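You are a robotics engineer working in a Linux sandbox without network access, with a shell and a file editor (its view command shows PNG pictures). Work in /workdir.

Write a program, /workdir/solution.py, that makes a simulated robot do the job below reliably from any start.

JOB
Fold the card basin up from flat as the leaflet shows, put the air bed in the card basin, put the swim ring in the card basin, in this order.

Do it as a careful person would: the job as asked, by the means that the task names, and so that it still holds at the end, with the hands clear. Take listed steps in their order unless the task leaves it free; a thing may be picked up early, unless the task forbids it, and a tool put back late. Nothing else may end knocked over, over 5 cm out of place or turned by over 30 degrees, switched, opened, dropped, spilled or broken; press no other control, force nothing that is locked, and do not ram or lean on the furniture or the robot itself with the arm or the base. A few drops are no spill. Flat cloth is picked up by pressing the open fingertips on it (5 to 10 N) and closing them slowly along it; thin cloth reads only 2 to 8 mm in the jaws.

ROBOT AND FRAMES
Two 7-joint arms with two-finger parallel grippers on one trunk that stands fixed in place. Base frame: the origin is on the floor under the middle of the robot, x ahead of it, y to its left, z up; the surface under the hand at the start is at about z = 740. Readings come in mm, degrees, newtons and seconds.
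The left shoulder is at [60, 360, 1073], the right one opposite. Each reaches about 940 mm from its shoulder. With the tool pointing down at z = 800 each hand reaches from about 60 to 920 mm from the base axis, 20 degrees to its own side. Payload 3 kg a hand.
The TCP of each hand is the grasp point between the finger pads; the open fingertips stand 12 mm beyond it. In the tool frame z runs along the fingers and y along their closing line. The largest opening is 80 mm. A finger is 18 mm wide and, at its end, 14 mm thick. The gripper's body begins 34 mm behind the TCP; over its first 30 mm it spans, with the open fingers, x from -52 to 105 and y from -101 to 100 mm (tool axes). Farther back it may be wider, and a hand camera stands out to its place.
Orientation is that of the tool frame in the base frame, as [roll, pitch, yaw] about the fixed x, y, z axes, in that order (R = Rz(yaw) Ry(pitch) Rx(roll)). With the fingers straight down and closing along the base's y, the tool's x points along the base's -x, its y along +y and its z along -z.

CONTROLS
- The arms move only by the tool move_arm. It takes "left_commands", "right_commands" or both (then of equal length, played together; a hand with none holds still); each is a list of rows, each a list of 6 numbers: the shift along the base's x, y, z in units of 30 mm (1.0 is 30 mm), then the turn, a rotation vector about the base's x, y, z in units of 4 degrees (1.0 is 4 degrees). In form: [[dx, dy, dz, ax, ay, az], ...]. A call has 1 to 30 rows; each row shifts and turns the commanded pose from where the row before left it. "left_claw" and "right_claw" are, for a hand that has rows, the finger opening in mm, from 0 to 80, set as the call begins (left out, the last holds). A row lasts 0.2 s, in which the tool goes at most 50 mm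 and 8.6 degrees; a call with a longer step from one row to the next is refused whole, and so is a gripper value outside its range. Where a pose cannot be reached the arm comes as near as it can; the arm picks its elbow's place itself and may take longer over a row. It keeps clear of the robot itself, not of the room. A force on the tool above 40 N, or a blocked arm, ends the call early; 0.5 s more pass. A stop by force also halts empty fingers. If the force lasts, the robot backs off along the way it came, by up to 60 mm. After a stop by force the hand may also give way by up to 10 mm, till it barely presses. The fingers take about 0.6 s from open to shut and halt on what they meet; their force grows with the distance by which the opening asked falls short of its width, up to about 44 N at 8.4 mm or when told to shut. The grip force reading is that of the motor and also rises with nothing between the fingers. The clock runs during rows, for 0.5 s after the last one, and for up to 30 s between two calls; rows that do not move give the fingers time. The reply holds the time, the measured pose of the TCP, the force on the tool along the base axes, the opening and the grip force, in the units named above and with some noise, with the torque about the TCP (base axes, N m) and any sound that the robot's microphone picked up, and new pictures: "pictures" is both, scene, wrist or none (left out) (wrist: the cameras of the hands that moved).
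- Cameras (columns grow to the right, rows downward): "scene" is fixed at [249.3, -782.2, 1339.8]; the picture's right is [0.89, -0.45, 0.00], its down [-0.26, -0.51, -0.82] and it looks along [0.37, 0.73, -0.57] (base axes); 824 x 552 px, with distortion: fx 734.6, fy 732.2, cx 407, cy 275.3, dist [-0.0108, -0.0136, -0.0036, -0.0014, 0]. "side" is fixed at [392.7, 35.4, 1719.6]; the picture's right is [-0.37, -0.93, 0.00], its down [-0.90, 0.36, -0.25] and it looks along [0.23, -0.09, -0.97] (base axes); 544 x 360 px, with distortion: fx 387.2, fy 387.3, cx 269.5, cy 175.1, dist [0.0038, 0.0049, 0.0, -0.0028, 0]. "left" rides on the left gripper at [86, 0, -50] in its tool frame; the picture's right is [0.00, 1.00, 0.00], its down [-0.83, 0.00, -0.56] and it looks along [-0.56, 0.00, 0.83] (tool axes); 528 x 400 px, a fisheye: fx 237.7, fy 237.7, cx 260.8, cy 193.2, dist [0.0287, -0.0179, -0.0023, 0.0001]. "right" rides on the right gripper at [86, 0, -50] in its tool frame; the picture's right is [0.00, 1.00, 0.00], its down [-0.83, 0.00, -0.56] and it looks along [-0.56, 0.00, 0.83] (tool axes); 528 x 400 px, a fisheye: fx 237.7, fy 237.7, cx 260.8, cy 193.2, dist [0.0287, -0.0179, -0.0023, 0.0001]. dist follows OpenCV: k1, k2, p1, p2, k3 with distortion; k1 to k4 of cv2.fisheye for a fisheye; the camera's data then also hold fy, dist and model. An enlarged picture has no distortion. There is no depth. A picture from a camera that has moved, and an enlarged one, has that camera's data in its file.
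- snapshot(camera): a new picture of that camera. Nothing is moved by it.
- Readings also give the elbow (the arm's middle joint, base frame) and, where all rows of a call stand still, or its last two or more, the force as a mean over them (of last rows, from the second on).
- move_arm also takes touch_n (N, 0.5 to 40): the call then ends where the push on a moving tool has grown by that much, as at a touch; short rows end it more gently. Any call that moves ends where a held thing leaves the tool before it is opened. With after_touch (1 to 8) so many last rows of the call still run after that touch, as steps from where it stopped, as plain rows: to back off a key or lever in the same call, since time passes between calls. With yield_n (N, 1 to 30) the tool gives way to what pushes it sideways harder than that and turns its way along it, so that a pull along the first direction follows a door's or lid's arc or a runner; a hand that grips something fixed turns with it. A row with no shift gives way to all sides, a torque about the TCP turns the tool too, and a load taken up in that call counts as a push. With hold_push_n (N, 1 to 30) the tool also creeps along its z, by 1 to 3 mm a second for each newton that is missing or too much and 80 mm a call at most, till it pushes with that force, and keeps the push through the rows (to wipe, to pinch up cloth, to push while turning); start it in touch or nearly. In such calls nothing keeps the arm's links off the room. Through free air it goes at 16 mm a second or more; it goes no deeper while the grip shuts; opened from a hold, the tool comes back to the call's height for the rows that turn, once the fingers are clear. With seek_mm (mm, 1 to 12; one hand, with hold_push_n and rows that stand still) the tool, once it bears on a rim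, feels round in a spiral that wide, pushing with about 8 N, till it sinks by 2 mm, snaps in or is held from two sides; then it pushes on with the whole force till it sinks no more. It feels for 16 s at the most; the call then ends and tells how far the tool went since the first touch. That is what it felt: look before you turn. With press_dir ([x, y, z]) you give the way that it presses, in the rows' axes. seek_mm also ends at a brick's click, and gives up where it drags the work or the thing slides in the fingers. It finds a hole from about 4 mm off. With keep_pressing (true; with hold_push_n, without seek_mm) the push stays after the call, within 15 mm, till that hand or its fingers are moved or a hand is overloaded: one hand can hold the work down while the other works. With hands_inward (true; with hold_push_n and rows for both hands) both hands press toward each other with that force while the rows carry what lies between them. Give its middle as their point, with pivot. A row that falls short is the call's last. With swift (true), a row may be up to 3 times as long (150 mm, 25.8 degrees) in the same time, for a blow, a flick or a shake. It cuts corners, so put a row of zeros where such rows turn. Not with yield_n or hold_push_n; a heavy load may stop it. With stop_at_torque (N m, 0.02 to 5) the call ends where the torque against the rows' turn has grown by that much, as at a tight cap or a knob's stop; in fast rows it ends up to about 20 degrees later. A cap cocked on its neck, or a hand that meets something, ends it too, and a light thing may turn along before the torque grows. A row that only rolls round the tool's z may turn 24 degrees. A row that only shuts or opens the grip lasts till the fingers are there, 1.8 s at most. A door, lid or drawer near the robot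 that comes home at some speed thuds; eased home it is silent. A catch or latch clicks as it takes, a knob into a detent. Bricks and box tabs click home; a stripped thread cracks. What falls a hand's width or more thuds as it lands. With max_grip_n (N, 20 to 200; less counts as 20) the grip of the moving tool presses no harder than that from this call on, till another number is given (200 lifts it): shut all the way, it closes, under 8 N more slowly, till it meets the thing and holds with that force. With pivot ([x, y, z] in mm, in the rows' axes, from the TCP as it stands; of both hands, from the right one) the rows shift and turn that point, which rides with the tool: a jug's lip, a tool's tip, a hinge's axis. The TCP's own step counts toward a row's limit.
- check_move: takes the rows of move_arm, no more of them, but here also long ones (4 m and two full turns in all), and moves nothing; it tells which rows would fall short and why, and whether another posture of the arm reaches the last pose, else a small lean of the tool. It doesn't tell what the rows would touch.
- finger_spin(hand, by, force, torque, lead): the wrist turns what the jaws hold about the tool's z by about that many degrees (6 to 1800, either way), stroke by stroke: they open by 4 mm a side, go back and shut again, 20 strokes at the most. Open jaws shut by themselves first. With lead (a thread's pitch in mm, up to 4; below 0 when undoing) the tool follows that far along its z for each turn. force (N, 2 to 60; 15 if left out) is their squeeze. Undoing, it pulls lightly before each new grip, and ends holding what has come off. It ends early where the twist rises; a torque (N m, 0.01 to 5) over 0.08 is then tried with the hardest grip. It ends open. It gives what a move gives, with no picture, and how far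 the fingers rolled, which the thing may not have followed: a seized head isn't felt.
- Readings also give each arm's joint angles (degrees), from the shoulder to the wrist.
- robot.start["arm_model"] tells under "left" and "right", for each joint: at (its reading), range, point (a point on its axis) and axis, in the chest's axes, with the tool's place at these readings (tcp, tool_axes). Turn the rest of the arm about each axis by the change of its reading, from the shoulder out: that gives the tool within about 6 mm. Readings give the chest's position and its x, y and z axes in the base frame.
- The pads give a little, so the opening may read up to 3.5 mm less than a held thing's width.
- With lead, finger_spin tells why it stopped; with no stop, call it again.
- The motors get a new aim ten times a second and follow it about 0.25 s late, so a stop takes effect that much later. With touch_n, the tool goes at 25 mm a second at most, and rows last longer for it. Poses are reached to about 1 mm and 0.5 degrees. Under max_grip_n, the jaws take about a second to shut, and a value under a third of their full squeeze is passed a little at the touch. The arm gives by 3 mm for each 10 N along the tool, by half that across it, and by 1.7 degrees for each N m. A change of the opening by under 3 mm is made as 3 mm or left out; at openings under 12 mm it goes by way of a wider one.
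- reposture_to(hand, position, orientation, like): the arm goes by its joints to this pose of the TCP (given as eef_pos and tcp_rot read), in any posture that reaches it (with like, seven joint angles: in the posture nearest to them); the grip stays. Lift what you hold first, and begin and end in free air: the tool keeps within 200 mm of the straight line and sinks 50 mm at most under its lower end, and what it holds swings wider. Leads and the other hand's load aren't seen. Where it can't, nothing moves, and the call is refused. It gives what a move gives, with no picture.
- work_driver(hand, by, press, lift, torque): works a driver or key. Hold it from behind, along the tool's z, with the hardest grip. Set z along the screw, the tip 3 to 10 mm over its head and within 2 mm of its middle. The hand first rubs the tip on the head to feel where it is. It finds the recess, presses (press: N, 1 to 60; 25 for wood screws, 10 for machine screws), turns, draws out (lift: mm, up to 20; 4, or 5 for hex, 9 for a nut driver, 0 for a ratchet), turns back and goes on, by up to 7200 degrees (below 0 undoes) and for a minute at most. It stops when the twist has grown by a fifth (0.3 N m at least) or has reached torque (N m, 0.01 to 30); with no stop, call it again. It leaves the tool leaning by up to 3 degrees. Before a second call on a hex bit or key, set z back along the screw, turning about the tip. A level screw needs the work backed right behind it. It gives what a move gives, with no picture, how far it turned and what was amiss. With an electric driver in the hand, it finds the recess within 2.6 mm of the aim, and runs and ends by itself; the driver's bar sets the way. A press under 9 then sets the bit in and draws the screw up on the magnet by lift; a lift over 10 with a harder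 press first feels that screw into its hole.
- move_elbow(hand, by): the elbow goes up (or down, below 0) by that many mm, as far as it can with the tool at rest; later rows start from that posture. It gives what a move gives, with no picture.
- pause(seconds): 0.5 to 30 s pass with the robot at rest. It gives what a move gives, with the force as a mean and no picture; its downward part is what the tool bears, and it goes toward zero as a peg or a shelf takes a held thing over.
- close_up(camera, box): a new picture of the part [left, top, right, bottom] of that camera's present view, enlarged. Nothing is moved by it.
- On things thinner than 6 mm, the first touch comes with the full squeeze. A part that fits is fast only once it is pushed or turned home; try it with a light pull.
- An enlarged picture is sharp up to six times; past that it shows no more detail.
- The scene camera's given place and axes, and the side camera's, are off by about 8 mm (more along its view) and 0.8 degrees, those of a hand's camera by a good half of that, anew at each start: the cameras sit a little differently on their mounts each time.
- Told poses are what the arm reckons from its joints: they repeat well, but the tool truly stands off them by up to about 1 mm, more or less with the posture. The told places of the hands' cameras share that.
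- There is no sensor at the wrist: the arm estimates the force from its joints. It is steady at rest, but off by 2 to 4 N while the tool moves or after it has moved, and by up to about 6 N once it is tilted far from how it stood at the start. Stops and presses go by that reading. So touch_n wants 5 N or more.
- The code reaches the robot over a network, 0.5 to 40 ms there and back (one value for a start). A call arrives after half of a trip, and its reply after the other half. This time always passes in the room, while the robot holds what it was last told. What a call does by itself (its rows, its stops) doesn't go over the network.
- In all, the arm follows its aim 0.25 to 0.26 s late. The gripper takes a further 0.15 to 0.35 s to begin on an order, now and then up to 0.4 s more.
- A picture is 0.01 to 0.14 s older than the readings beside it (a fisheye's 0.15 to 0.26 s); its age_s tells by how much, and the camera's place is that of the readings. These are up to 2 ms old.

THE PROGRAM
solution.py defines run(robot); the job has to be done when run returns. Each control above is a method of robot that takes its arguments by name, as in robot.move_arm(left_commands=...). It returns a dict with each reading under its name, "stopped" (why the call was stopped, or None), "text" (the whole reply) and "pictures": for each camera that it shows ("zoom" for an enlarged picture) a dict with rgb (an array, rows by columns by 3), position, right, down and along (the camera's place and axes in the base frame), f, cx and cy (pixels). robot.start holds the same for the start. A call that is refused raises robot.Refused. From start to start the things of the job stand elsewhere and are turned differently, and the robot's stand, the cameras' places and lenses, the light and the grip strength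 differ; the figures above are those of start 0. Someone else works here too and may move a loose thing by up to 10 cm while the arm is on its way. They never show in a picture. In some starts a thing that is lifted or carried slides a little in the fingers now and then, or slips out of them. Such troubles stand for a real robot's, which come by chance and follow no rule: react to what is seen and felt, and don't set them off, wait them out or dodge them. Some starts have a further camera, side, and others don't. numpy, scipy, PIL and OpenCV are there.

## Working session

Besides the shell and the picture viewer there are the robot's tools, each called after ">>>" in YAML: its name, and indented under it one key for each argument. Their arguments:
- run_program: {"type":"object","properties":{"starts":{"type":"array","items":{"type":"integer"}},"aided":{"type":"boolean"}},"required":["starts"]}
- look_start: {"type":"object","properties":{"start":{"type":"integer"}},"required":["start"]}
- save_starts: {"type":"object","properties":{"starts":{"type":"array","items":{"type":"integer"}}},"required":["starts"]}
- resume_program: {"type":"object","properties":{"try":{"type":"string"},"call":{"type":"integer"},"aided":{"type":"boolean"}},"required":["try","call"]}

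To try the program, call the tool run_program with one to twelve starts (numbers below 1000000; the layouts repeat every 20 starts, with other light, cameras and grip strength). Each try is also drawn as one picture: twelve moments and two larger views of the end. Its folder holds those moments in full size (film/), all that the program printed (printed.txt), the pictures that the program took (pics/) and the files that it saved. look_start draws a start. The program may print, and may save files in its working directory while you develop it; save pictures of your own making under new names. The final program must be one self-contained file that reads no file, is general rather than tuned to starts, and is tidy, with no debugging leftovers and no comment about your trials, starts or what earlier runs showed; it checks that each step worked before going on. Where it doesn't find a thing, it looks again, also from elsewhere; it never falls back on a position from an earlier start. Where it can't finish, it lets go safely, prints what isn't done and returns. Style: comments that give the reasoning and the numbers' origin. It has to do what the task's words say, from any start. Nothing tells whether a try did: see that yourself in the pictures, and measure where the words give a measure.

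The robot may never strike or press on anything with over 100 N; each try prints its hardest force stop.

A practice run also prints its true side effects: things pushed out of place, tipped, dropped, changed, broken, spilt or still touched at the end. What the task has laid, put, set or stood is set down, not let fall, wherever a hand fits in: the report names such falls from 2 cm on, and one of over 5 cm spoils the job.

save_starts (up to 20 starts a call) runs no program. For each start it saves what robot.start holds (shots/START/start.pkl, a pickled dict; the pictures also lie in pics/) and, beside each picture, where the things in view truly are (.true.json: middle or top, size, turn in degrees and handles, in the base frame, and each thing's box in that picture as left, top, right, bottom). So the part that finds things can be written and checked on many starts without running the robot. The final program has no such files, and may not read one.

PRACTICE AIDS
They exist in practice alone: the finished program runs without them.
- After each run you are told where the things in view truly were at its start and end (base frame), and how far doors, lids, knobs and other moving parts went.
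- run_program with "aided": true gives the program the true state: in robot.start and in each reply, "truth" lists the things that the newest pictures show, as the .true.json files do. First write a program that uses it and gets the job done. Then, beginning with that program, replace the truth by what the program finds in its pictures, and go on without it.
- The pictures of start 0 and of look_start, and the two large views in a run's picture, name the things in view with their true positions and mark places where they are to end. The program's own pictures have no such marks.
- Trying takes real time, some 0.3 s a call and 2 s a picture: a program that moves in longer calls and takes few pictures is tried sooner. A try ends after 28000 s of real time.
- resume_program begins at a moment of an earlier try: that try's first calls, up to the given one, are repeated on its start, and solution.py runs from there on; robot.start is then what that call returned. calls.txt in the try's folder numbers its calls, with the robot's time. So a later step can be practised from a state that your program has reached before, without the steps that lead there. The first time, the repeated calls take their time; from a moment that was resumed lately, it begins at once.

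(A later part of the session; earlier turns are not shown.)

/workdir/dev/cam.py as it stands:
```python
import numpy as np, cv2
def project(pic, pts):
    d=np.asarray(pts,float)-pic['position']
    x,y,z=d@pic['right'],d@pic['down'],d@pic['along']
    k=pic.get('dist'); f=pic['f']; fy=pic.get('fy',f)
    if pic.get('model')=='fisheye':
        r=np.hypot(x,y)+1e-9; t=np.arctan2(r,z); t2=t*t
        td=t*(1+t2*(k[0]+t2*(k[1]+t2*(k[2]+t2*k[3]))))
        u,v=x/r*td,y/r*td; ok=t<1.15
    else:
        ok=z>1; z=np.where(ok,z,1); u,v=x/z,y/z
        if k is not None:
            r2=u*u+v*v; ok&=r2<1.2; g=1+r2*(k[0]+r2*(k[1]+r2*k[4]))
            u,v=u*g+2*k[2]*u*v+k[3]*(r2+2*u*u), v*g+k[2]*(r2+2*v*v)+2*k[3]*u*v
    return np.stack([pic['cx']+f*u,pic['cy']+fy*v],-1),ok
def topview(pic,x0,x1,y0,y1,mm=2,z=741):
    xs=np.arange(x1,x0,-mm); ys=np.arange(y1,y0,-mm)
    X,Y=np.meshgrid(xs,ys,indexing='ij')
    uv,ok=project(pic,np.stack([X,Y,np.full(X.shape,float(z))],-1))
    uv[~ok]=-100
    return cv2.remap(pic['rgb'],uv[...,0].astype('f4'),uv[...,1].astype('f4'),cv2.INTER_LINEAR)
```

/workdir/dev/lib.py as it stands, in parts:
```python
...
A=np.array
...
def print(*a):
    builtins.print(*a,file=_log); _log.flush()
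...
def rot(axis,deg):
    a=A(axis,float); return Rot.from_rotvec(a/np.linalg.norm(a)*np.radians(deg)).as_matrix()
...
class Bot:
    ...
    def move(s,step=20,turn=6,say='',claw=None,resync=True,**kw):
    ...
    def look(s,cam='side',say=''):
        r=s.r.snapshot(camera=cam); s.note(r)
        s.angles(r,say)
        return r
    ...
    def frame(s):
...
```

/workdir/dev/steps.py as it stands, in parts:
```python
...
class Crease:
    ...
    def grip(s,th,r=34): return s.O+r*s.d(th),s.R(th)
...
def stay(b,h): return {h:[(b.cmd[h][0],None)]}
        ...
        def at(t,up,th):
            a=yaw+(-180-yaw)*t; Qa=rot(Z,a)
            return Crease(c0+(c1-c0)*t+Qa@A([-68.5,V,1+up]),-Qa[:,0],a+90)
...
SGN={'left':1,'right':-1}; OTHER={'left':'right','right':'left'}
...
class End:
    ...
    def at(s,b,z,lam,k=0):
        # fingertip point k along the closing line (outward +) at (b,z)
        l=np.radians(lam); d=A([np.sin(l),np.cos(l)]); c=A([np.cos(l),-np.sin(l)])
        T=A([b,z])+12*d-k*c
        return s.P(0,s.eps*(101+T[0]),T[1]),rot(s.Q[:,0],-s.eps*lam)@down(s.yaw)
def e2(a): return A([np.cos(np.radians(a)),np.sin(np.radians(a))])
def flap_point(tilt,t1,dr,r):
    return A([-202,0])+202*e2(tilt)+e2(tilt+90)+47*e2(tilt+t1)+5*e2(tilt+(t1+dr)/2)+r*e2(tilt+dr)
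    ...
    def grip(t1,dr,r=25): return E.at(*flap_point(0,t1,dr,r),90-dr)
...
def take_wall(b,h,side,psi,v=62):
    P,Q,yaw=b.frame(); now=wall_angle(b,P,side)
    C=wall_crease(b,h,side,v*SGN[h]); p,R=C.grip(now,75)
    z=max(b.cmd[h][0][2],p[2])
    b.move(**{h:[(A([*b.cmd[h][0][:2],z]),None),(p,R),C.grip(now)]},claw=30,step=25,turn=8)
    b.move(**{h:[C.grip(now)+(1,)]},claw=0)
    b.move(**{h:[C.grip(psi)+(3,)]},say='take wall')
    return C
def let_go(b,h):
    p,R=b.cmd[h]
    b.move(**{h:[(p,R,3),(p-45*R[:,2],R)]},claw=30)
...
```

```bash
cd /workdir; python3 - <<'E'
import sys; sys.path.insert(0,'dev')
import json,glob,numpy as np,cv2
from cam import *
f=sorted(glob.glob('runs/048_start11/pics/*left.png'))[0]
j=json.load(open(f[:-3]+'json')); im=cv2.imread(f)
pic=dict(j); pic.update(position=np.array([86,0,-50.]),right=np.array([0,1,0.]),down=np.array([-.829,0,-.559]),along=np.array([-.559,0,.829]))
ys=np.arange(-110,110,.2); zs=np.arange(-50,22,.2)
Zz,Yy=np.meshgrid(zs,ys,indexing='ij')
uv,ok=project(pic,np.stack([np.full(Yy.shape,9.),Yy,Zz],-1))
o=cv2.remap(im,uv[...,0].astype('f4'),uv[...,1].astype('f4'),cv2.INTER_CUBIC)
for y in range(-100,101,10): cv2.line(o,(int((y+110)*5),0),(int((y+110)*5),12),(0,0,255),1); cv2.putText(o,str(y),(int((y+110)*5)-12,24),0,.4,(0,0,255))
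for z in range(-40,21,10): cv2.line(o,(0,int((z+50)*5)),(1100,int((z+50)*5)),(0,255,255),1); cv2.putText(o,str(z),(540,int((z+50)*5)),0,.4,(0,0,255))
cv2.imwrite('tmp/v.png',o)
E
```

```text
(no output)
```

View /workdir/tmp/v.png

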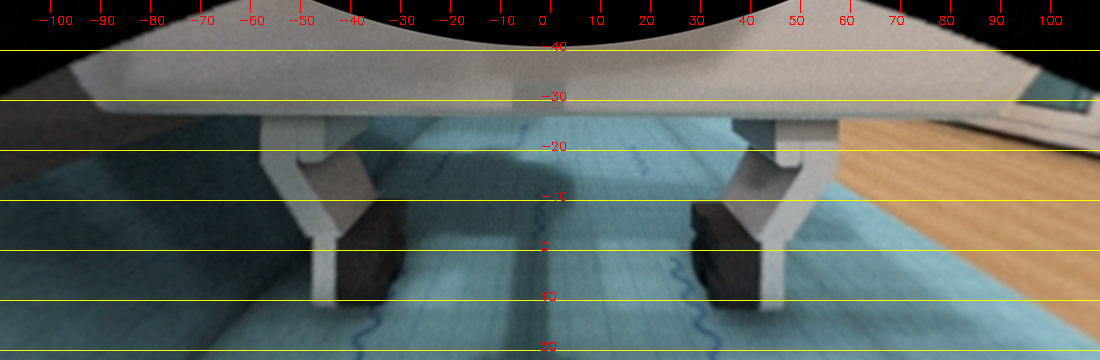

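```bash
cd /workdir; cat >> dev/steps.py <<'E'

def end_wall(b,h,fine=True,err=0,errz=0,W=36,TILT=10,UP=88):
    P,Q,yaw=b.frame(); eps=SGN[h]; o=OTHER[h]; E=End(lambda u,v,z:P(u,v+eps*err,z+errz),Q,yaw,eps)
    C=take_wall(b,o,-1,84,74); psi=84; piv=P(0,-eps*101,0)
    def tl(a,psi): p0,R0=C.grip(psi); S=rot(Q[:,0],eps*a); return piv+S@(p0-piv),S@R0
    def pad(tilt,t1,dr,lam,depth=16,gap=1): return E.at(*(flap_point(tilt,t1,dr,45.6)-depth*e2(90-lam)+gap*e2(-lam)),lam,W/2)
    def go(say,**kw):
        if o not in kw: kw.update(stay(b,o))
        b.move(**kw,say=say)
        if fine: b.look()
    b.move(**{o:[tl(a,psi)+(1,) for a in np.linspace(0,TILT,7)[1:]]},say='tilt'); b.look()
    go('under',**{h:[pad(TILT,0,0,35,-40,5),pad(TILT,0,0,35,16,5),pad(TILT,0,0,35)+(2,)]},claw={h:W},step=20,turn=8)
    T=[(7,7,13,35),(4,15,30,33),(0,30,48,28)]
    go('lower',**{o:[tl(t[0],psi)+(3,) for t in T]+[tl(0,UP)+(4,)],h:[pad(*t)+(3,) for t in T]+[pad(0,45,62,25)+(4,)]})
    O=lambda bb,z,lam,n=3: E.at(bb,z,lam,W/2)+(n,)
    arc=lambda a,r: A([0,48])+r*e2(a)+e2(a-90)
    go('up',**{h:[O(28,76,20,4),O(8,82,15),O(*arc(100,34),15)]})
    go('over',**{h:[O(*arc(a,34),15,2) for a in (115,130,145,160)]})
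    go('over',**{h:[O(*arc(a,34),10,2) for a in (170,178)]})
    go('back',**{h:[O(-30,70,15),O(0,90,15),O(40,100,15),E.at(45,100,15,-W/2-12),E.at(45,76,15,-W/2-12)]})
    B=lambda bb,z,lam,n=3: E.at(bb,z,lam,-W/2-12)+(n,)
    go('in',**{h:[B(20,76,15),B(-1,79,15),B(*arc(137,38),15,4)]})
    go('in',**{h:[B(*arc(a,38),l,2) for a,l in((150,12),(165,8),(180,4))]})
    J=lambda bb,z,n=3: E.at(bb,z,0,-W/2)+(n,)
    go('down',**{h:[J(-25,40),J(-23,30)]})
    go('down',**{h:[J(-21.5,20),J(-20.5,10)]})
    for w in (26,16,8): go(f'w{w}',**{h:[b.cmd[h]+(1,)]},claw={h:w})
    go('shut',**{h:[b.cmd[h]+(1,)]},claw={h:0}); print(b.last[h+'_grip_force'])
    go('open',**{h:[b.cmd[h]+(3,)]},claw={h:30,o:30})
    b.move(**{k:[(b.cmd[k][0]-70*b.cmd[k][1][:,2],None)] for k in (h,o)})
E
cat > solution.py <<'E'
import sys; sys.path.insert(0,'/workdir/dev')
from steps import *
def run(robot):
    b=Bot(robot)
    try: go(b)
    except Abort: b.look('scene','ABORT')
def go(b):
    b.look('side')
    end_wall(b,'left')
E
sed -n 129,139p runs/052_start11/calls.txt | tr '\n' ';'
```

```text
129 251.8 s snapshot;130 254.4 s move_arm;131 255.6 s move_arm;132 256.7 s move_arm;133 259.0 s move_arm;134 259.1 s snapshot;135 262.2 s move_arm;136 264.0 s reposture_to;137 267.2 s move_arm;138 268.3 s move_arm;139 269.4 s move_arm;
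```

>>> resume_program:
  try: "runs/052_start11"
  call: 136
  aided: true

```text
start 11: the program ran to its end; ended at 298 s after 32 calls; force stops 0; side effects: card pool back is still touched; card pool right side is still touched; card pool right inner is still touched; picture: runs/053_start11/film.png
truly, at the start (base frame, mm): card basin middle [484.0, 42.0, 741.0], turned -94.0 degrees; air bed middle [462.0, -224.0, 749.0], turned -39.0 degrees; card basin top [488.0, 42.0, 742.0], turned -94.0 degrees; swim ring middle [461.0, 389.0, 749.0], turned -113.0 degrees; card basin right back ear middle [566.0, -92.0, 741.0], turned to 0.0 degrees (shut 90.0, open 0.0); card basin leaflet middle [730.0, 42.0, 873.0], turned -107.0 degrees; card basin right inner wall middle [473.0, -133.0, 741.0], turned to 0.0 degrees (shut 90.0, open 0.0); card basin right wall top middle [474.0, -108.0, 741.0], turned to 0.0 degrees (shut 90.0, open 0.0); card basin right outer wall middle [476.0, -82.0, 741.0], turned to 0.0 degrees (shut 90.0, open 0.0); card basin left inner wall middle [496.0, 218.0, 741.0], turned to 0.0 degrees (shut 90.0, open 0.0); card basin left wall top middle [494.0, 192.0, 741.0], turned to 0.0 degrees (shut 90.0, open 0.0); card basin back wall middle [576.0, 36.0, 741.0], turned to -0.0 degrees (shut 90.0, open 0.0); card basin left outer wall middle [493.0, 167.0, 741.0], turned to 0.0 degrees (shut 90.0, open 0.0); card basin left back ear middle [583.0, 165.0, 741.0], turned to 0.0 degrees (shut 90.0, open 0.0); card basin left front ear middle [403.0, 177.0, 741.0], turned to 0.0 degrees (shut 90.0, open 0.0); card basin right front ear middle [385.0, -80.0, 741.0], turned to 0.0 degrees (shut 90.0, open 0.0)
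truly, at the end (base frame, mm): card basin middle [410.0, 18.0, 741.0], turned 91.0 degrees; air bed middle [462.0, -226.0, 749.0], turned -39.0 degrees; card basin top [406.0, 18.0, 742.0], turned 91.0 degrees; swim ring middle [461.0, 389.0, 749.0], turned -113.0 degrees; card basin right outer wall middle [408.0, 119.0, 765.0], turned to 89.6 degrees (shut 90.0, open 0.0); card basin right inner wall middle [408.0, 114.0, 766.0], turned to 104.2 degrees (shut 90.0, open 0.0); card basin right wall top middle [408.0, 117.0, 789.0], turned to 74.4 degrees (shut 90.0, open 0.0); card basin right back ear middle [369.0, 116.0, 764.0], turned to 89.6 degrees (shut 90.0, open 0.0); card basin right front ear middle [448.0, 117.0, 765.0], turned to 89.6 degrees (shut 90.0, open 0.0); card basin left back ear middle [371.0, -87.0, 764.0], turned to 78.4 degrees (shut 90.0, open 0.0); card basin back wall middle [340.0, 17.0, 765.0], turned to 87.9 degrees (shut 90.0, open 0.0); card basin left outer wall middle [411.0, -106.0, 741.0], turned to 1.0 degrees (shut 90.0, open 0.0); card basin left wall top middle [411.0, -132.0, 742.0], turned to 0.8 degrees (shut 90.0, open 0.0); card basin left front ear middle [451.0, -87.0, 765.0], turned to 76.8 degrees (shut 90.0, open 0.0); card basin front wall middle [480.0, 19.0, 764.0], turned to 86.1 degrees (shut 90.0, open 0.0); card basin left inner wall middle [412.0, -158.0, 743.0], turned to 0.4 degrees (shut 90.0, open 0.0)
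truly, parts that move: card basin right back ear turns from 90 (shut) to 0 (open) degrees: 0 at the start, 0 to 90 on the way, 89.6 at the end; card basin right inner wall turns from 90 (shut) to 0 (open) degrees: 0 at the start, 0 to 104.2 on the way, 104.2 at the end; card basin right wall top turns from 90 (shut) to 0 (open) degrees: 0 at the start, 0 to 101.2 on the way, 74.4 at the end; card basin right outer wall turns from 90 (shut) to 0 (open) degrees: 0 at the start, 0 to 90.5 on the way, 89.6 at the end; card basin left inner wall turns from 90 (shut) to 0 (open) degrees: 0 at the start, 0 to 0.4 on the way, 0.4 at the end; card basin left wall top turns from 90 (shut) to 0 (open) degrees: 0 at the start, 0 to 0.8 on the way, 0.8 at the end; card basin back wall turns from 90 (shut) to 0 (open) degrees: -0 at the start, -0 to 88 on the way, 87.9 at the end; card basin left outer wall turns from 90 (shut) to 0 (open) degrees: 0 at the start, 0 to 9.3 on the way, 1 at the end
```

```bash
cd /workdir; NOS=1 ./pl | sed -e 's/ lbe=[0-9]*//; s/ lfe=[0-9]*//'
```

```text
  [410, 18, 741] yaw 90 bw=80 fw=86 rbe=78 rfe=78
[269.5] take wall r: p(338,-57,775) F(0,0,0) w2 
[271.2] tilt r: p(338,-64,780) F(0,0,0) w2 
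  [410, 16, 759] yaw 91 tilt 10 bw=84 fw=86 low=9 rbe=78 rfe=78
[273.8] under l: p(409,195,800) F(-1,1,-1) w36 r: p(338,-63,780) F(0,0,0) w2 
  [409, 17, 759] yaw 91 tilt 10 bw=84 fw=86 low=9 rbe=78 rfe=78
[277] lower l: p(409,160,822) F(0,2,-1) w36 r: p(341,-57,776) F(-1,-2,1) w2 
  [410, 18, 741] yaw 90 bw=88 fw=83 rbe=85 rfe=80 riw=9 row=44 rwt=9
[279.6] up l: p(410,100,838) F(-1,2,-1) w36 r: p(341,-57,776) F(0,0,0) w2 
  [410, 18, 741] yaw 90 bw=88 fw=81 rbe=90 rfe=90 riw=5 row=89 rwt=6
[281.8] over l: p(409,73,817) F(-1,0,2) w36 r: p(341,-57,776) F(-1,-1,-2) w2 
  [410, 17, 741] yaw 90 bw=88 fw=81 rbe=90 rfe=94 riw=13 row=90 rwt=58
[283.1] over l: p(409,70,805) F(0,0,3) w36 r: p(341,-57,776) F(0,0,-2) w2 
  [410, 18, 741] yaw 90 bw=88 fw=85 rbe=90 rfe=93 riw=11 row=90 rwt=87
[286.5] back l: p(409,196,819) F(-1,0,0) w36 r: p(341,-57,776) F(0,0,0) w2 
  [410, 18, 741] yaw 90 bw=88 fw=85 rbe=86 rfe=83 row=48 rwt=42
[289.1] in l: p(409,124,818) F(1,0,1) w36 r: p(341,-57,776) F(0,0,-1) w2 
  [410, 18, 741] yaw 90 bw=88 fw=83 rbe=89 rfe=89 riw=3 row=86 rwt=54
[290.9] in l: p(409,112,799) F(-2,0,2) w36 r: p(341,-57,776) F(0,1,-2) w2 
  [410, 18, 741] yaw 90 bw=88 fw=84 rbe=89 rfe=90 riw=9 row=87 rwt=88
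[292.7] down l: p(409,114,782) F(0,-1,3) w36 r: p(341,-57,776) F(-1,1,-1) w2 
  [410, 18, 741] yaw 90 bw=88 fw=86 rbe=90 rfe=90 riw=34 row=89 rwt=101
[294.5] down l: p(409,116,762) F(-1,-1,1) w36 r: p(341,-57,775) F(-1,1,-2) w2 
  [410, 18, 741] yaw 90 bw=88 fw=86 rbe=90 rfe=90 riw=58 row=89 rwt=101
[295.6] w26 l: p(409,115,762) F(-1,-3,1) w26 r: p(341,-56,776) F(0,3,-2) w2 
  [410, 19, 741] yaw 91 bw=88 fw=86 rbe=90 rfe=90 riw=62 row=89 rwt=100
[297] w16 l: p(408,114,762) e(-2,-2,0) F(-1,-6,1) w16 r: p(341,-56,776) F(0,6,-1) w2 
  [409, 20, 741] yaw 91 bw=88 fw=86 rbe=90 rfe=90 riw=75 row=89 rwt=91
[298.3] w8 l: p(408,116,762) F(1,-1,2) w8 r: p(341,-57,775) F(-1,1,-2) w2 stopped in row 1 (left hand): the held thing left the tool; the commanded pose is now the measured one
  ABORT [410, 18, 741] yaw 91 bw=88 fw=86 rbe=90 rfe=90 riw=104 row=90 rwt=74
```

```bash
cd /workdir; tail -4 runs/053_start11/calls.txt; cat > solution.py <<'E'
import sys; sys.path.insert(0,'/workdir/dev')
from steps import *
def run(robot):
    b=Bot(robot)
    try: go(b)
    except Abort: b.look('scene','ABORT')
def go(b):
    print(b.last['text'])
    b.look('side'); h='left'
    def m(say,**k):
        try: b.move(say=say,**k)
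        except Abort: pass
        print(b.last['left_grip_force'],b.last['left_gripper_width']); b.look()
    m('still',left=[b.cmd[h]+(2,)])
    m('shut',left=[b.cmd[h]+(1,)],claw=0)
    m('push',left=[(b.cmd[h][0]-3*Z,None,3)])
    m('open',left=[b.cmd[h]+(3,)],claw=30)
    m('up',left=[(b.cmd[h][0]+70*Z,None)])
    let_go(b,'right'); b.look(); b.r.pause(seconds=10); b.look('left')
    b.r.close_up(camera='left',box=[100,50,430,330])
E
```

```text
165 297.0 s move_arm
166 297.1 s snapshot
167 298.3 s move_arm
168 298.3 s snapshot
```

>>> resume_program:
  try: "runs/053_start11"
  call: 167
  aided: true

```text
start 11: the program ran to its end; ended at 318 s after 16 calls; force stops 0; side effects: none; picture: runs/054_start11/film.png
truly, at the start (base frame, mm): card basin middle [484.0, 42.0, 741.0], turned -94.0 degrees; air bed middle [462.0, -224.0, 749.0], turned -39.0 degrees; card basin top [488.0, 42.0, 742.0], turned -94.0 degrees; swim ring middle [461.0, 389.0, 749.0], turned -113.0 degrees; card basin right back ear middle [566.0, -92.0, 741.0], turned to 0.0 degrees (shut 90.0, open 0.0); card basin leaflet middle [730.0, 42.0, 873.0], turned -107.0 degrees; card basin right inner wall middle [473.0, -133.0, 741.0], turned to 0.0 degrees (shut 90.0, open 0.0); card basin right wall top middle [474.0, -108.0, 741.0], turned to 0.0 degrees (shut 90.0, open 0.0); card basin right outer wall middle [476.0, -82.0, 741.0], turned to 0.0 degrees (shut 90.0, open 0.0); card basin left inner wall middle [496.0, 218.0, 741.0], turned to 0.0 degrees (shut 90.0, open 0.0); card basin left wall top middle [494.0, 192.0, 741.0], turned to 0.0 degrees (shut 90.0, open 0.0); card basin back wall middle [576.0, 36.0, 741.0], turned to -0.0 degrees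 (shut 90.0, open 0.0); card basin left outer wall middle [493.0, 167.0, 741.0], turned to 0.0 degrees (shut 90.0, open 0.0); card basin left back ear middle [583.0, 165.0, 741.0], turned to 0.0 degrees (shut 90.0, open 0.0); card basin left front ear middle [403.0, 177.0, 741.0], turned to 0.0 degrees (shut 90.0, open 0.0); card basin right front ear middle [385.0, -80.0, 741.0], turned to 0.0 degrees (shut 90.0, open 0.0)
truly, at the end (base frame, mm): card basin middle [410.0, 18.0, 741.0], turned 90.0 degrees; air bed middle [462.0, -226.0, 749.0], turned -39.0 degrees; card basin top [406.0, 18.0, 742.0], turned 90.0 degrees; swim ring middle [461.0, 389.0, 749.0], turned -113.0 degrees; card basin right wall top middle [409.0, 116.0, 789.0], turned to 73.5 degrees (shut 90.0, open 0.0); card basin right inner wall middle [409.0, 113.0, 766.0], turned to 104.9 degrees (shut 90.0, open 0.0); card basin right outer wall middle [409.0, 119.0, 765.0], turned to 89.5 degrees (shut 90.0, open 0.0); card basin left back ear middle [371.0, -87.0, 764.0], turned to 78.4 degrees (shut 90.0, open 0.0); card basin right back ear middle [370.0, 116.0, 764.0], turned to 89.6 degrees (shut 90.0, open 0.0); card basin right front ear middle [449.0, 116.0, 765.0], turned to 89.6 degrees (shut 90.0, open 0.0); card basin back wall middle [341.0, 17.0, 765.0], turned to 87.9 degrees (shut 90.0, open 0.0); card basin left outer wall middle [411.0, -107.0, 741.0], turned to 0.9 degrees (shut 90.0, open 0.0); card basin left front ear middle [451.0, -87.0, 765.0], turned to 76.8 degrees (shut 90.0, open 0.0); card basin left wall top middle [411.0, -133.0, 742.0], turned to 0.8 degrees (shut 90.0, open 0.0); card basin front wall middle [480.0, 18.0, 765.0], turned to 86.1 degrees (shut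 90.0, open 0.0); card basin left inner wall middle [411.0, -158.0, 743.0], turned to 0.4 degrees (shut 90.0, open 0.0)
truly, parts that move: card basin right back ear turns from 90 (shut) to 0 (open) degrees: 0 at the start, 0 to 90 on the way, 89.6 at the end; card basin right inner wall turns from 90 (shut) to 0 (open) degrees: 0 at the start, 0 to 105.2 on the way, 104.9 at the end; card basin right wall top turns from 90 (shut) to 0 (open) degrees: 0 at the start, 0 to 101.2 on the way, 73.5 at the end; card basin right outer wall turns from 90 (shut) to 0 (open) degrees: 0 at the start, 0 to 90.5 on the way, 89.5 at the end; card basin left inner wall turns from 90 (shut) to 0 (open) degrees: 0 at the start, 0 to 0.4 on the way, 0.4 at the end; card basin left wall top turns from 90 (shut) to 0 (open) degrees: 0 at the start, 0 to 0.8 on the way, 0.8 at the end; card basin back wall turns from 90 (shut) to 0 (open) degrees: -0 at the start, -0 to 88 on the way, 87.9 at the end; card basin left outer wall turns from 90 (shut) to 0 (open) degrees: 0 at the start, 0 to 9.3 on the way, 0.9 at the end
```

```bash
cd /workdir; NOS=1 ./pl | sed -e 's/ lbe=[0-9]*//; s/ lfe=[0-9]*//'; ./v2 left:-1 zoom:-1
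```

```text
t: 298.3
left_eef_pos: [408.6, 116.3, 762.2]
left_tcp_rot: [-179.8, -0.1, -179.7]
left_contact_force: [1.1, -1.3, 2.4]
left_mean force: [0.11, -3.26, 2.12]
left_torque: [0.17, -0.05, 0.12]
left_gripper_width: 7.5
left_grip_force: 2.7
left_joint angles: [-50.1, 73.3, 70.5, 141, -94.2, 64.7, 89.2]
left_elbow: [319, 548, 1137.9]
right_eef_pos: [340.8, -57, 775.3]
right_tcp_rot: [-177.9, -0.1, -89.4]
right_contact_force: [-1, 1, -1.6]
right_mean force: [-0.39, 3.21, -1.53]
right_torque: [-0.14, -0.28, 0.1]
right_gripper_width: 1.8
right_grip_force: 33.6
right_joint angles: [-29.7, 48.8, 63.8, 144.6, -83.6, 43.7, 12.3]
right_elbow: [324.1, -426, 1254]
left joints allow a turn about the tool's z of: [290, -30]
right joints allow a turn about the tool's z of: [110, -220]
chest position: [0.2, -0, 1072.9]
chest axes: [[1, 0, 0], [0, 1, 0], [0, 0, 1]]
stopped in row 1 (left hand): the held thing left the tool; the commanded pose is now the measured one
  [410, 18, 741] yaw 91 bw=88 fw=86 rbe=90 rfe=90 riw=104 row=90 rwt=74
[299.3] still l: p(409,116,762) F(1,-1,0) w8 
2.8 7.5
  [410, 18, 741] yaw 91 bw=88 fw=86 rbe=90 rfe=90 riw=104 row=90 rwt=74
[300.2] shut l: p(409,116,762) F(2,-1,-1) w6 
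34.3 6.4
  [410, 18, 741] yaw 91 bw=88 fw=86 rbe=90 rfe=90 riw=105 row=90 rwt=75
[301.4] push l: p(409,116,762) e(0,0,3) F(0,0,7) w6 
33.9 6.4
  [410, 18, 741] yaw 91 bw=88 fw=86 rbe=90 rfe=90 riw=105 row=90 rwt=75
[303.4] open l: p(409,116,762) e(0,0,3) F(1,-1,0) w30 
0.1 30.4
  [410, 18, 741] yaw 90 bw=88 fw=86 rbe=90 rfe=90 riw=105 row=90 rwt=74
[304.8] up l: p(408,117,829) F(-1,-1,-1) w30 
0 30.4
  [410, 18, 741] yaw 90 bw=88 fw=86 rbe=90 rfe=90 riw=105 row=90 rwt=74
```

View /workdir/tmp/v.png

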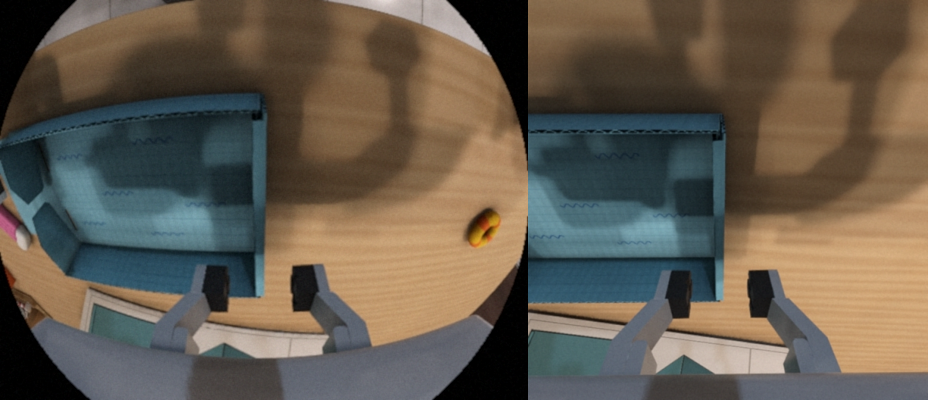

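```bash
cd /workdir; ls; cat dev/lib.py; cat pl; cat v2
```

```text
dev
pics
pl
runs
shots
solution.py
start0
tmp
v2
import numpy as np, cv2, time
from scipy.spatial.transform import Rotation as Rot
np.set_printoptions(precision=1, suppress=True, linewidth=200)
A=np.array
import builtins, kin
_log=open('log.txt','w')
def print(*a):
    builtins.print(*a,file=_log); _log.flush()
def I(v): return '('+','.join(f'{x:.0f}'.replace('-0','0') for x in v)+')'
def rot(axis,deg):
    a=A(axis,float); return Rot.from_rotvec(a/np.linalg.norm(a)*np.radians(deg)).as_matrix()
DOWN=np.diag([-1.,1,-1])
Z=A([0,0,1.])
def down(yaw): return rot(Z,yaw)@DOWN
def split(h,R):
    ax=np.cross(-Z,R[:,2]); n=np.linalg.norm(ax)
    t=ax/n*np.degrees(np.arctan2(n,-R[2,2])) if n>1e-9 else np.zeros(3)
    x=Rot.from_rotvec(-t,degrees=True).apply(-R[:,0]); mid=50 if h=='right' else -50
    return t,(np.degrees(np.arctan2(x[1],x[0]))-mid+180)%360-180+mid
class Abort(Exception): pass
class Bot:
    def __init__(s,robot):
        s.r=robot; s.last=robot.start; s.cmd={}; s.parts={}
        for h in('left','right'): s.sync(h)
        s.note(robot.start)
    def pose(s,h):
        return A(s.last[h+'_eef_pos'],float), Rot.from_euler('xyz',s.last[h+'_tcp_rot'],degrees=True).as_matrix()
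    def sync(s,h): s.cmd[h]=s.pose(h)
    def note(s,r):
        for t in r.get('truth') or []:
            if 'top' in t: continue
            s.parts[t['name']]=dict(t,t=r.get('t'))
    def rows(s,h,way,step=20,turn=6):
        p,R=s.cmd[h]; out=[]
        for w in way:
            q,Q=A(w[0],float),(R if w[1] is None else w[1])
            (t0,y0),(t1,y1)=split(h,R),split(h,Q)
            n=w[2] if len(w)>2 else max(1,int(np.ceil(max(np.linalg.norm(q-p)/step,np.hypot(np.linalg.norm(t1-t0),y1-y0)/turn))))
            for k in range(1,n+1):
                S=Rot.from_rotvec(t0+(t1-t0)*k/n,degrees=True).as_matrix()@down(y0+(y1-y0)*k/n)
                out.append(list((q-p)/n/30)+list(Rot.from_matrix(S@R.T).as_rotvec(degrees=True)/4)); R=S
            p,R=q,Q
        return [[float(v) for v in r] for r in out],(p,R)
    def move(s,step=20,turn=6,say='',claw=None,resync=True,**kw):
        rows={};end={}
        for h in('left','right'):
            if h in kw: rows[h],end[h]=s.rows(h,kw.pop(h),step,turn)
        n=max(len(v) for v in rows.values())
        for h in rows: rows[h]+= [[0.]*6]*(n-len(rows[h]))
        for i in range(0,n,30):
            a={h+'_commands':rows[h][i:i+30] for h in rows}
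            if claw is not None and i==0:
                for h in rows:
                    c=claw.get(h) if isinstance(claw,dict) else claw
                    if c is not None: a[h+'_claw']=float(c)
            k=dict(kw)
            if i+30<n: k.pop('pictures',None)
            s.last=r=s.r.move_arm(**a,**k); s.note(r)
            if r['stopped'] or 'out of reach' in r['text']: break
        for h in rows:
            s.cmd[h]=end[h]
            if ((r['stopped'] or 'out of reach' in r['text']) and resync) or 'hold_push_n' in kw or 'yield_n' in kw: s.sync(h)
        extra=[l for l in r['text'].split('\n') if not l.startswith(('left_','right_','t:','chest','left joints','right joints','stops so far'))]
        print(f"[{r['t']:.1f}] {say}", *[f"{h[0]}: p{I(r[h+'_eef_pos'])} e{I(A(r[h+'_eef_pos'])-end[h][0])} F{I(r[h+'_contact_force'])} w{r[h+'_gripper_width']:.0f} s{kin.swivel(h,r[h+'_joint angles']):.0f}{I(r[h+'_joint angles'][3:6])}" for h in rows], '|'.join(extra)[:200]) if say or extra else 0
        if 'out of reach' in r['text'] or (r['stopped'] and 'touch_n' not in kw): raise Abort()
        return r
    def look(s,cam='side',say=''):
        r=s.r.snapshot(camera=cam); s.note(r)
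        s.angles(r,say)
        return r
    def angles(s,r,say=''):
        o=[]
        for t in sorted(r['truth'],key=lambda t:t['name']):
            if 'now' in t: o.append(''.join(w[0] for w in t['name'].split()[2:])+f"={t['now']:.0f}")
            elif t['name']=='card basin' and 'centre' in t: o.append(f"{t['centre']} yaw {t['yaw']} tilt {t['tilt']}")
        print('    ',say,' '.join(o))
    def card(s):
        t=s.parts['card basin']; c=A(t['centre'],float); yaw=(t['yaw']-90+90)%180-90
        return c,yaw
    def ang(s,name):
        return s.parts['card basin '+name]['now']
    def frame(s):
        # finer card pose from the mean of several parts
        c,yaw=s.card()
        try:
            a=A(s.parts['card basin left outer wall']['pivot']);b=A(s.parts['card basin right outer wall']['pivot'])
            d=a-b
            if d[1]<0: d=-d
            y2=np.degrees(np.arctan2(-d[0],d[1]))
            if abs(y2-yaw)<1.5: yaw=(y2+yaw)/2; c=(c+a+b)/3
        except KeyError: pass
        Q=rot(Z,yaw)
        return (lambda x,y,z: A([c[0],c[1],740.])+Q@A([x,y,z],float)),Q,yaw
X=A([1.,0,0]); Y=A([0,1.,0])
def drag(b,goal,V=120):
    def poses(c,yaw,z):
        Q=rot(Z,yaw)
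        return dict(left=[(A([c[0],c[1],z])+Q@A([0,V,0]),down(yaw-90))],right=[(A([c[0],c[1],z])+Q@A([0,-V,0]),down(yaw+90))])
    first=True
    for k in range(3):
        P,Q,yaw=b.frame(); c=P(0,0,0)[:2]
        if np.linalg.norm(c-goal)<4 and abs(yaw)<1.5: break
        if first: b.move(**poses(c,yaw,900),claw=80,step=30,turn=8); first=False
        b.move(**{h:[v[0],(v[0][0]-5*Z,v[0][1],3),(v[0][0]-10*Z,v[0][1],7)] for h,v in poses(c,yaw,760).items()},step=30,say='press')
        n=int(max(4,np.linalg.norm(goal-c)/8,abs(yaw)/3))
        way={h:[poses(c+(goal-c)*t,yaw*(1-t),750)[h][0]+(1,) for t in np.linspace(0,1,n+1)[1:]] for h in('left','right')}
        b.move(**way,say='drag')
        b.move(**poses(goal,0,775))
        b.look('side')
#!/bin/bash
d=$(ls -d runs/*/ | tail -1); sed -e 's/stopped in row \([0-9]*\) ([a-z]* hand): the force on the tool changed by as much.*/TOUCH \1/' -e 's/ [a-z]*=-\?[01]\b//g' -e 's/ e(-\?[01],-\?[01],-\?[01])//g' -e 's/\.0\([],]\| \)/\1/g' -e 's/ tilt 0//' -e 's/^  */  /' ${NOS:+-e 's/ s-\?[0-9]*([^)]*)//g'} $d/log.txt | uniq | cut -c1-${1:-220}
#!/bin/bash
# last side + last scene picture of the newest run, side by side
d=$(ls -d runs/*/ | tail -1)
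python3 - "$d" "$@" <<'P'
import cv2,glob,sys,numpy as np
d=sys.argv[1]; pats=sys.argv[2:] or ['side','scene']
ims=[]
for p in pats:
    k=-1
    if ':' in p: p,k=p.split(':'); k=int(k)
    f=sorted(glob.glob(d+'pics/*'+p+'*.png'))[k] if not p.startswith('film') else sorted(glob.glob(d+'film/*.png'))[k]
    a=cv2.imread(f); ims.append(cv2.resize(a,(int(a.shape[1]*400/a.shape[0]),400),interpolation=cv2.INTER_AREA))
rows=[np.hstack(ims[i:i+2]) for i in range(0,len(ims),2)]; w=max(r.shape[1] for r in rows)
cv2.imwrite('tmp/v.png',np.vstack([np.pad(r,((0,0),(0,w-r.shape[1]),(0,0))) for r in rows]))
P
```

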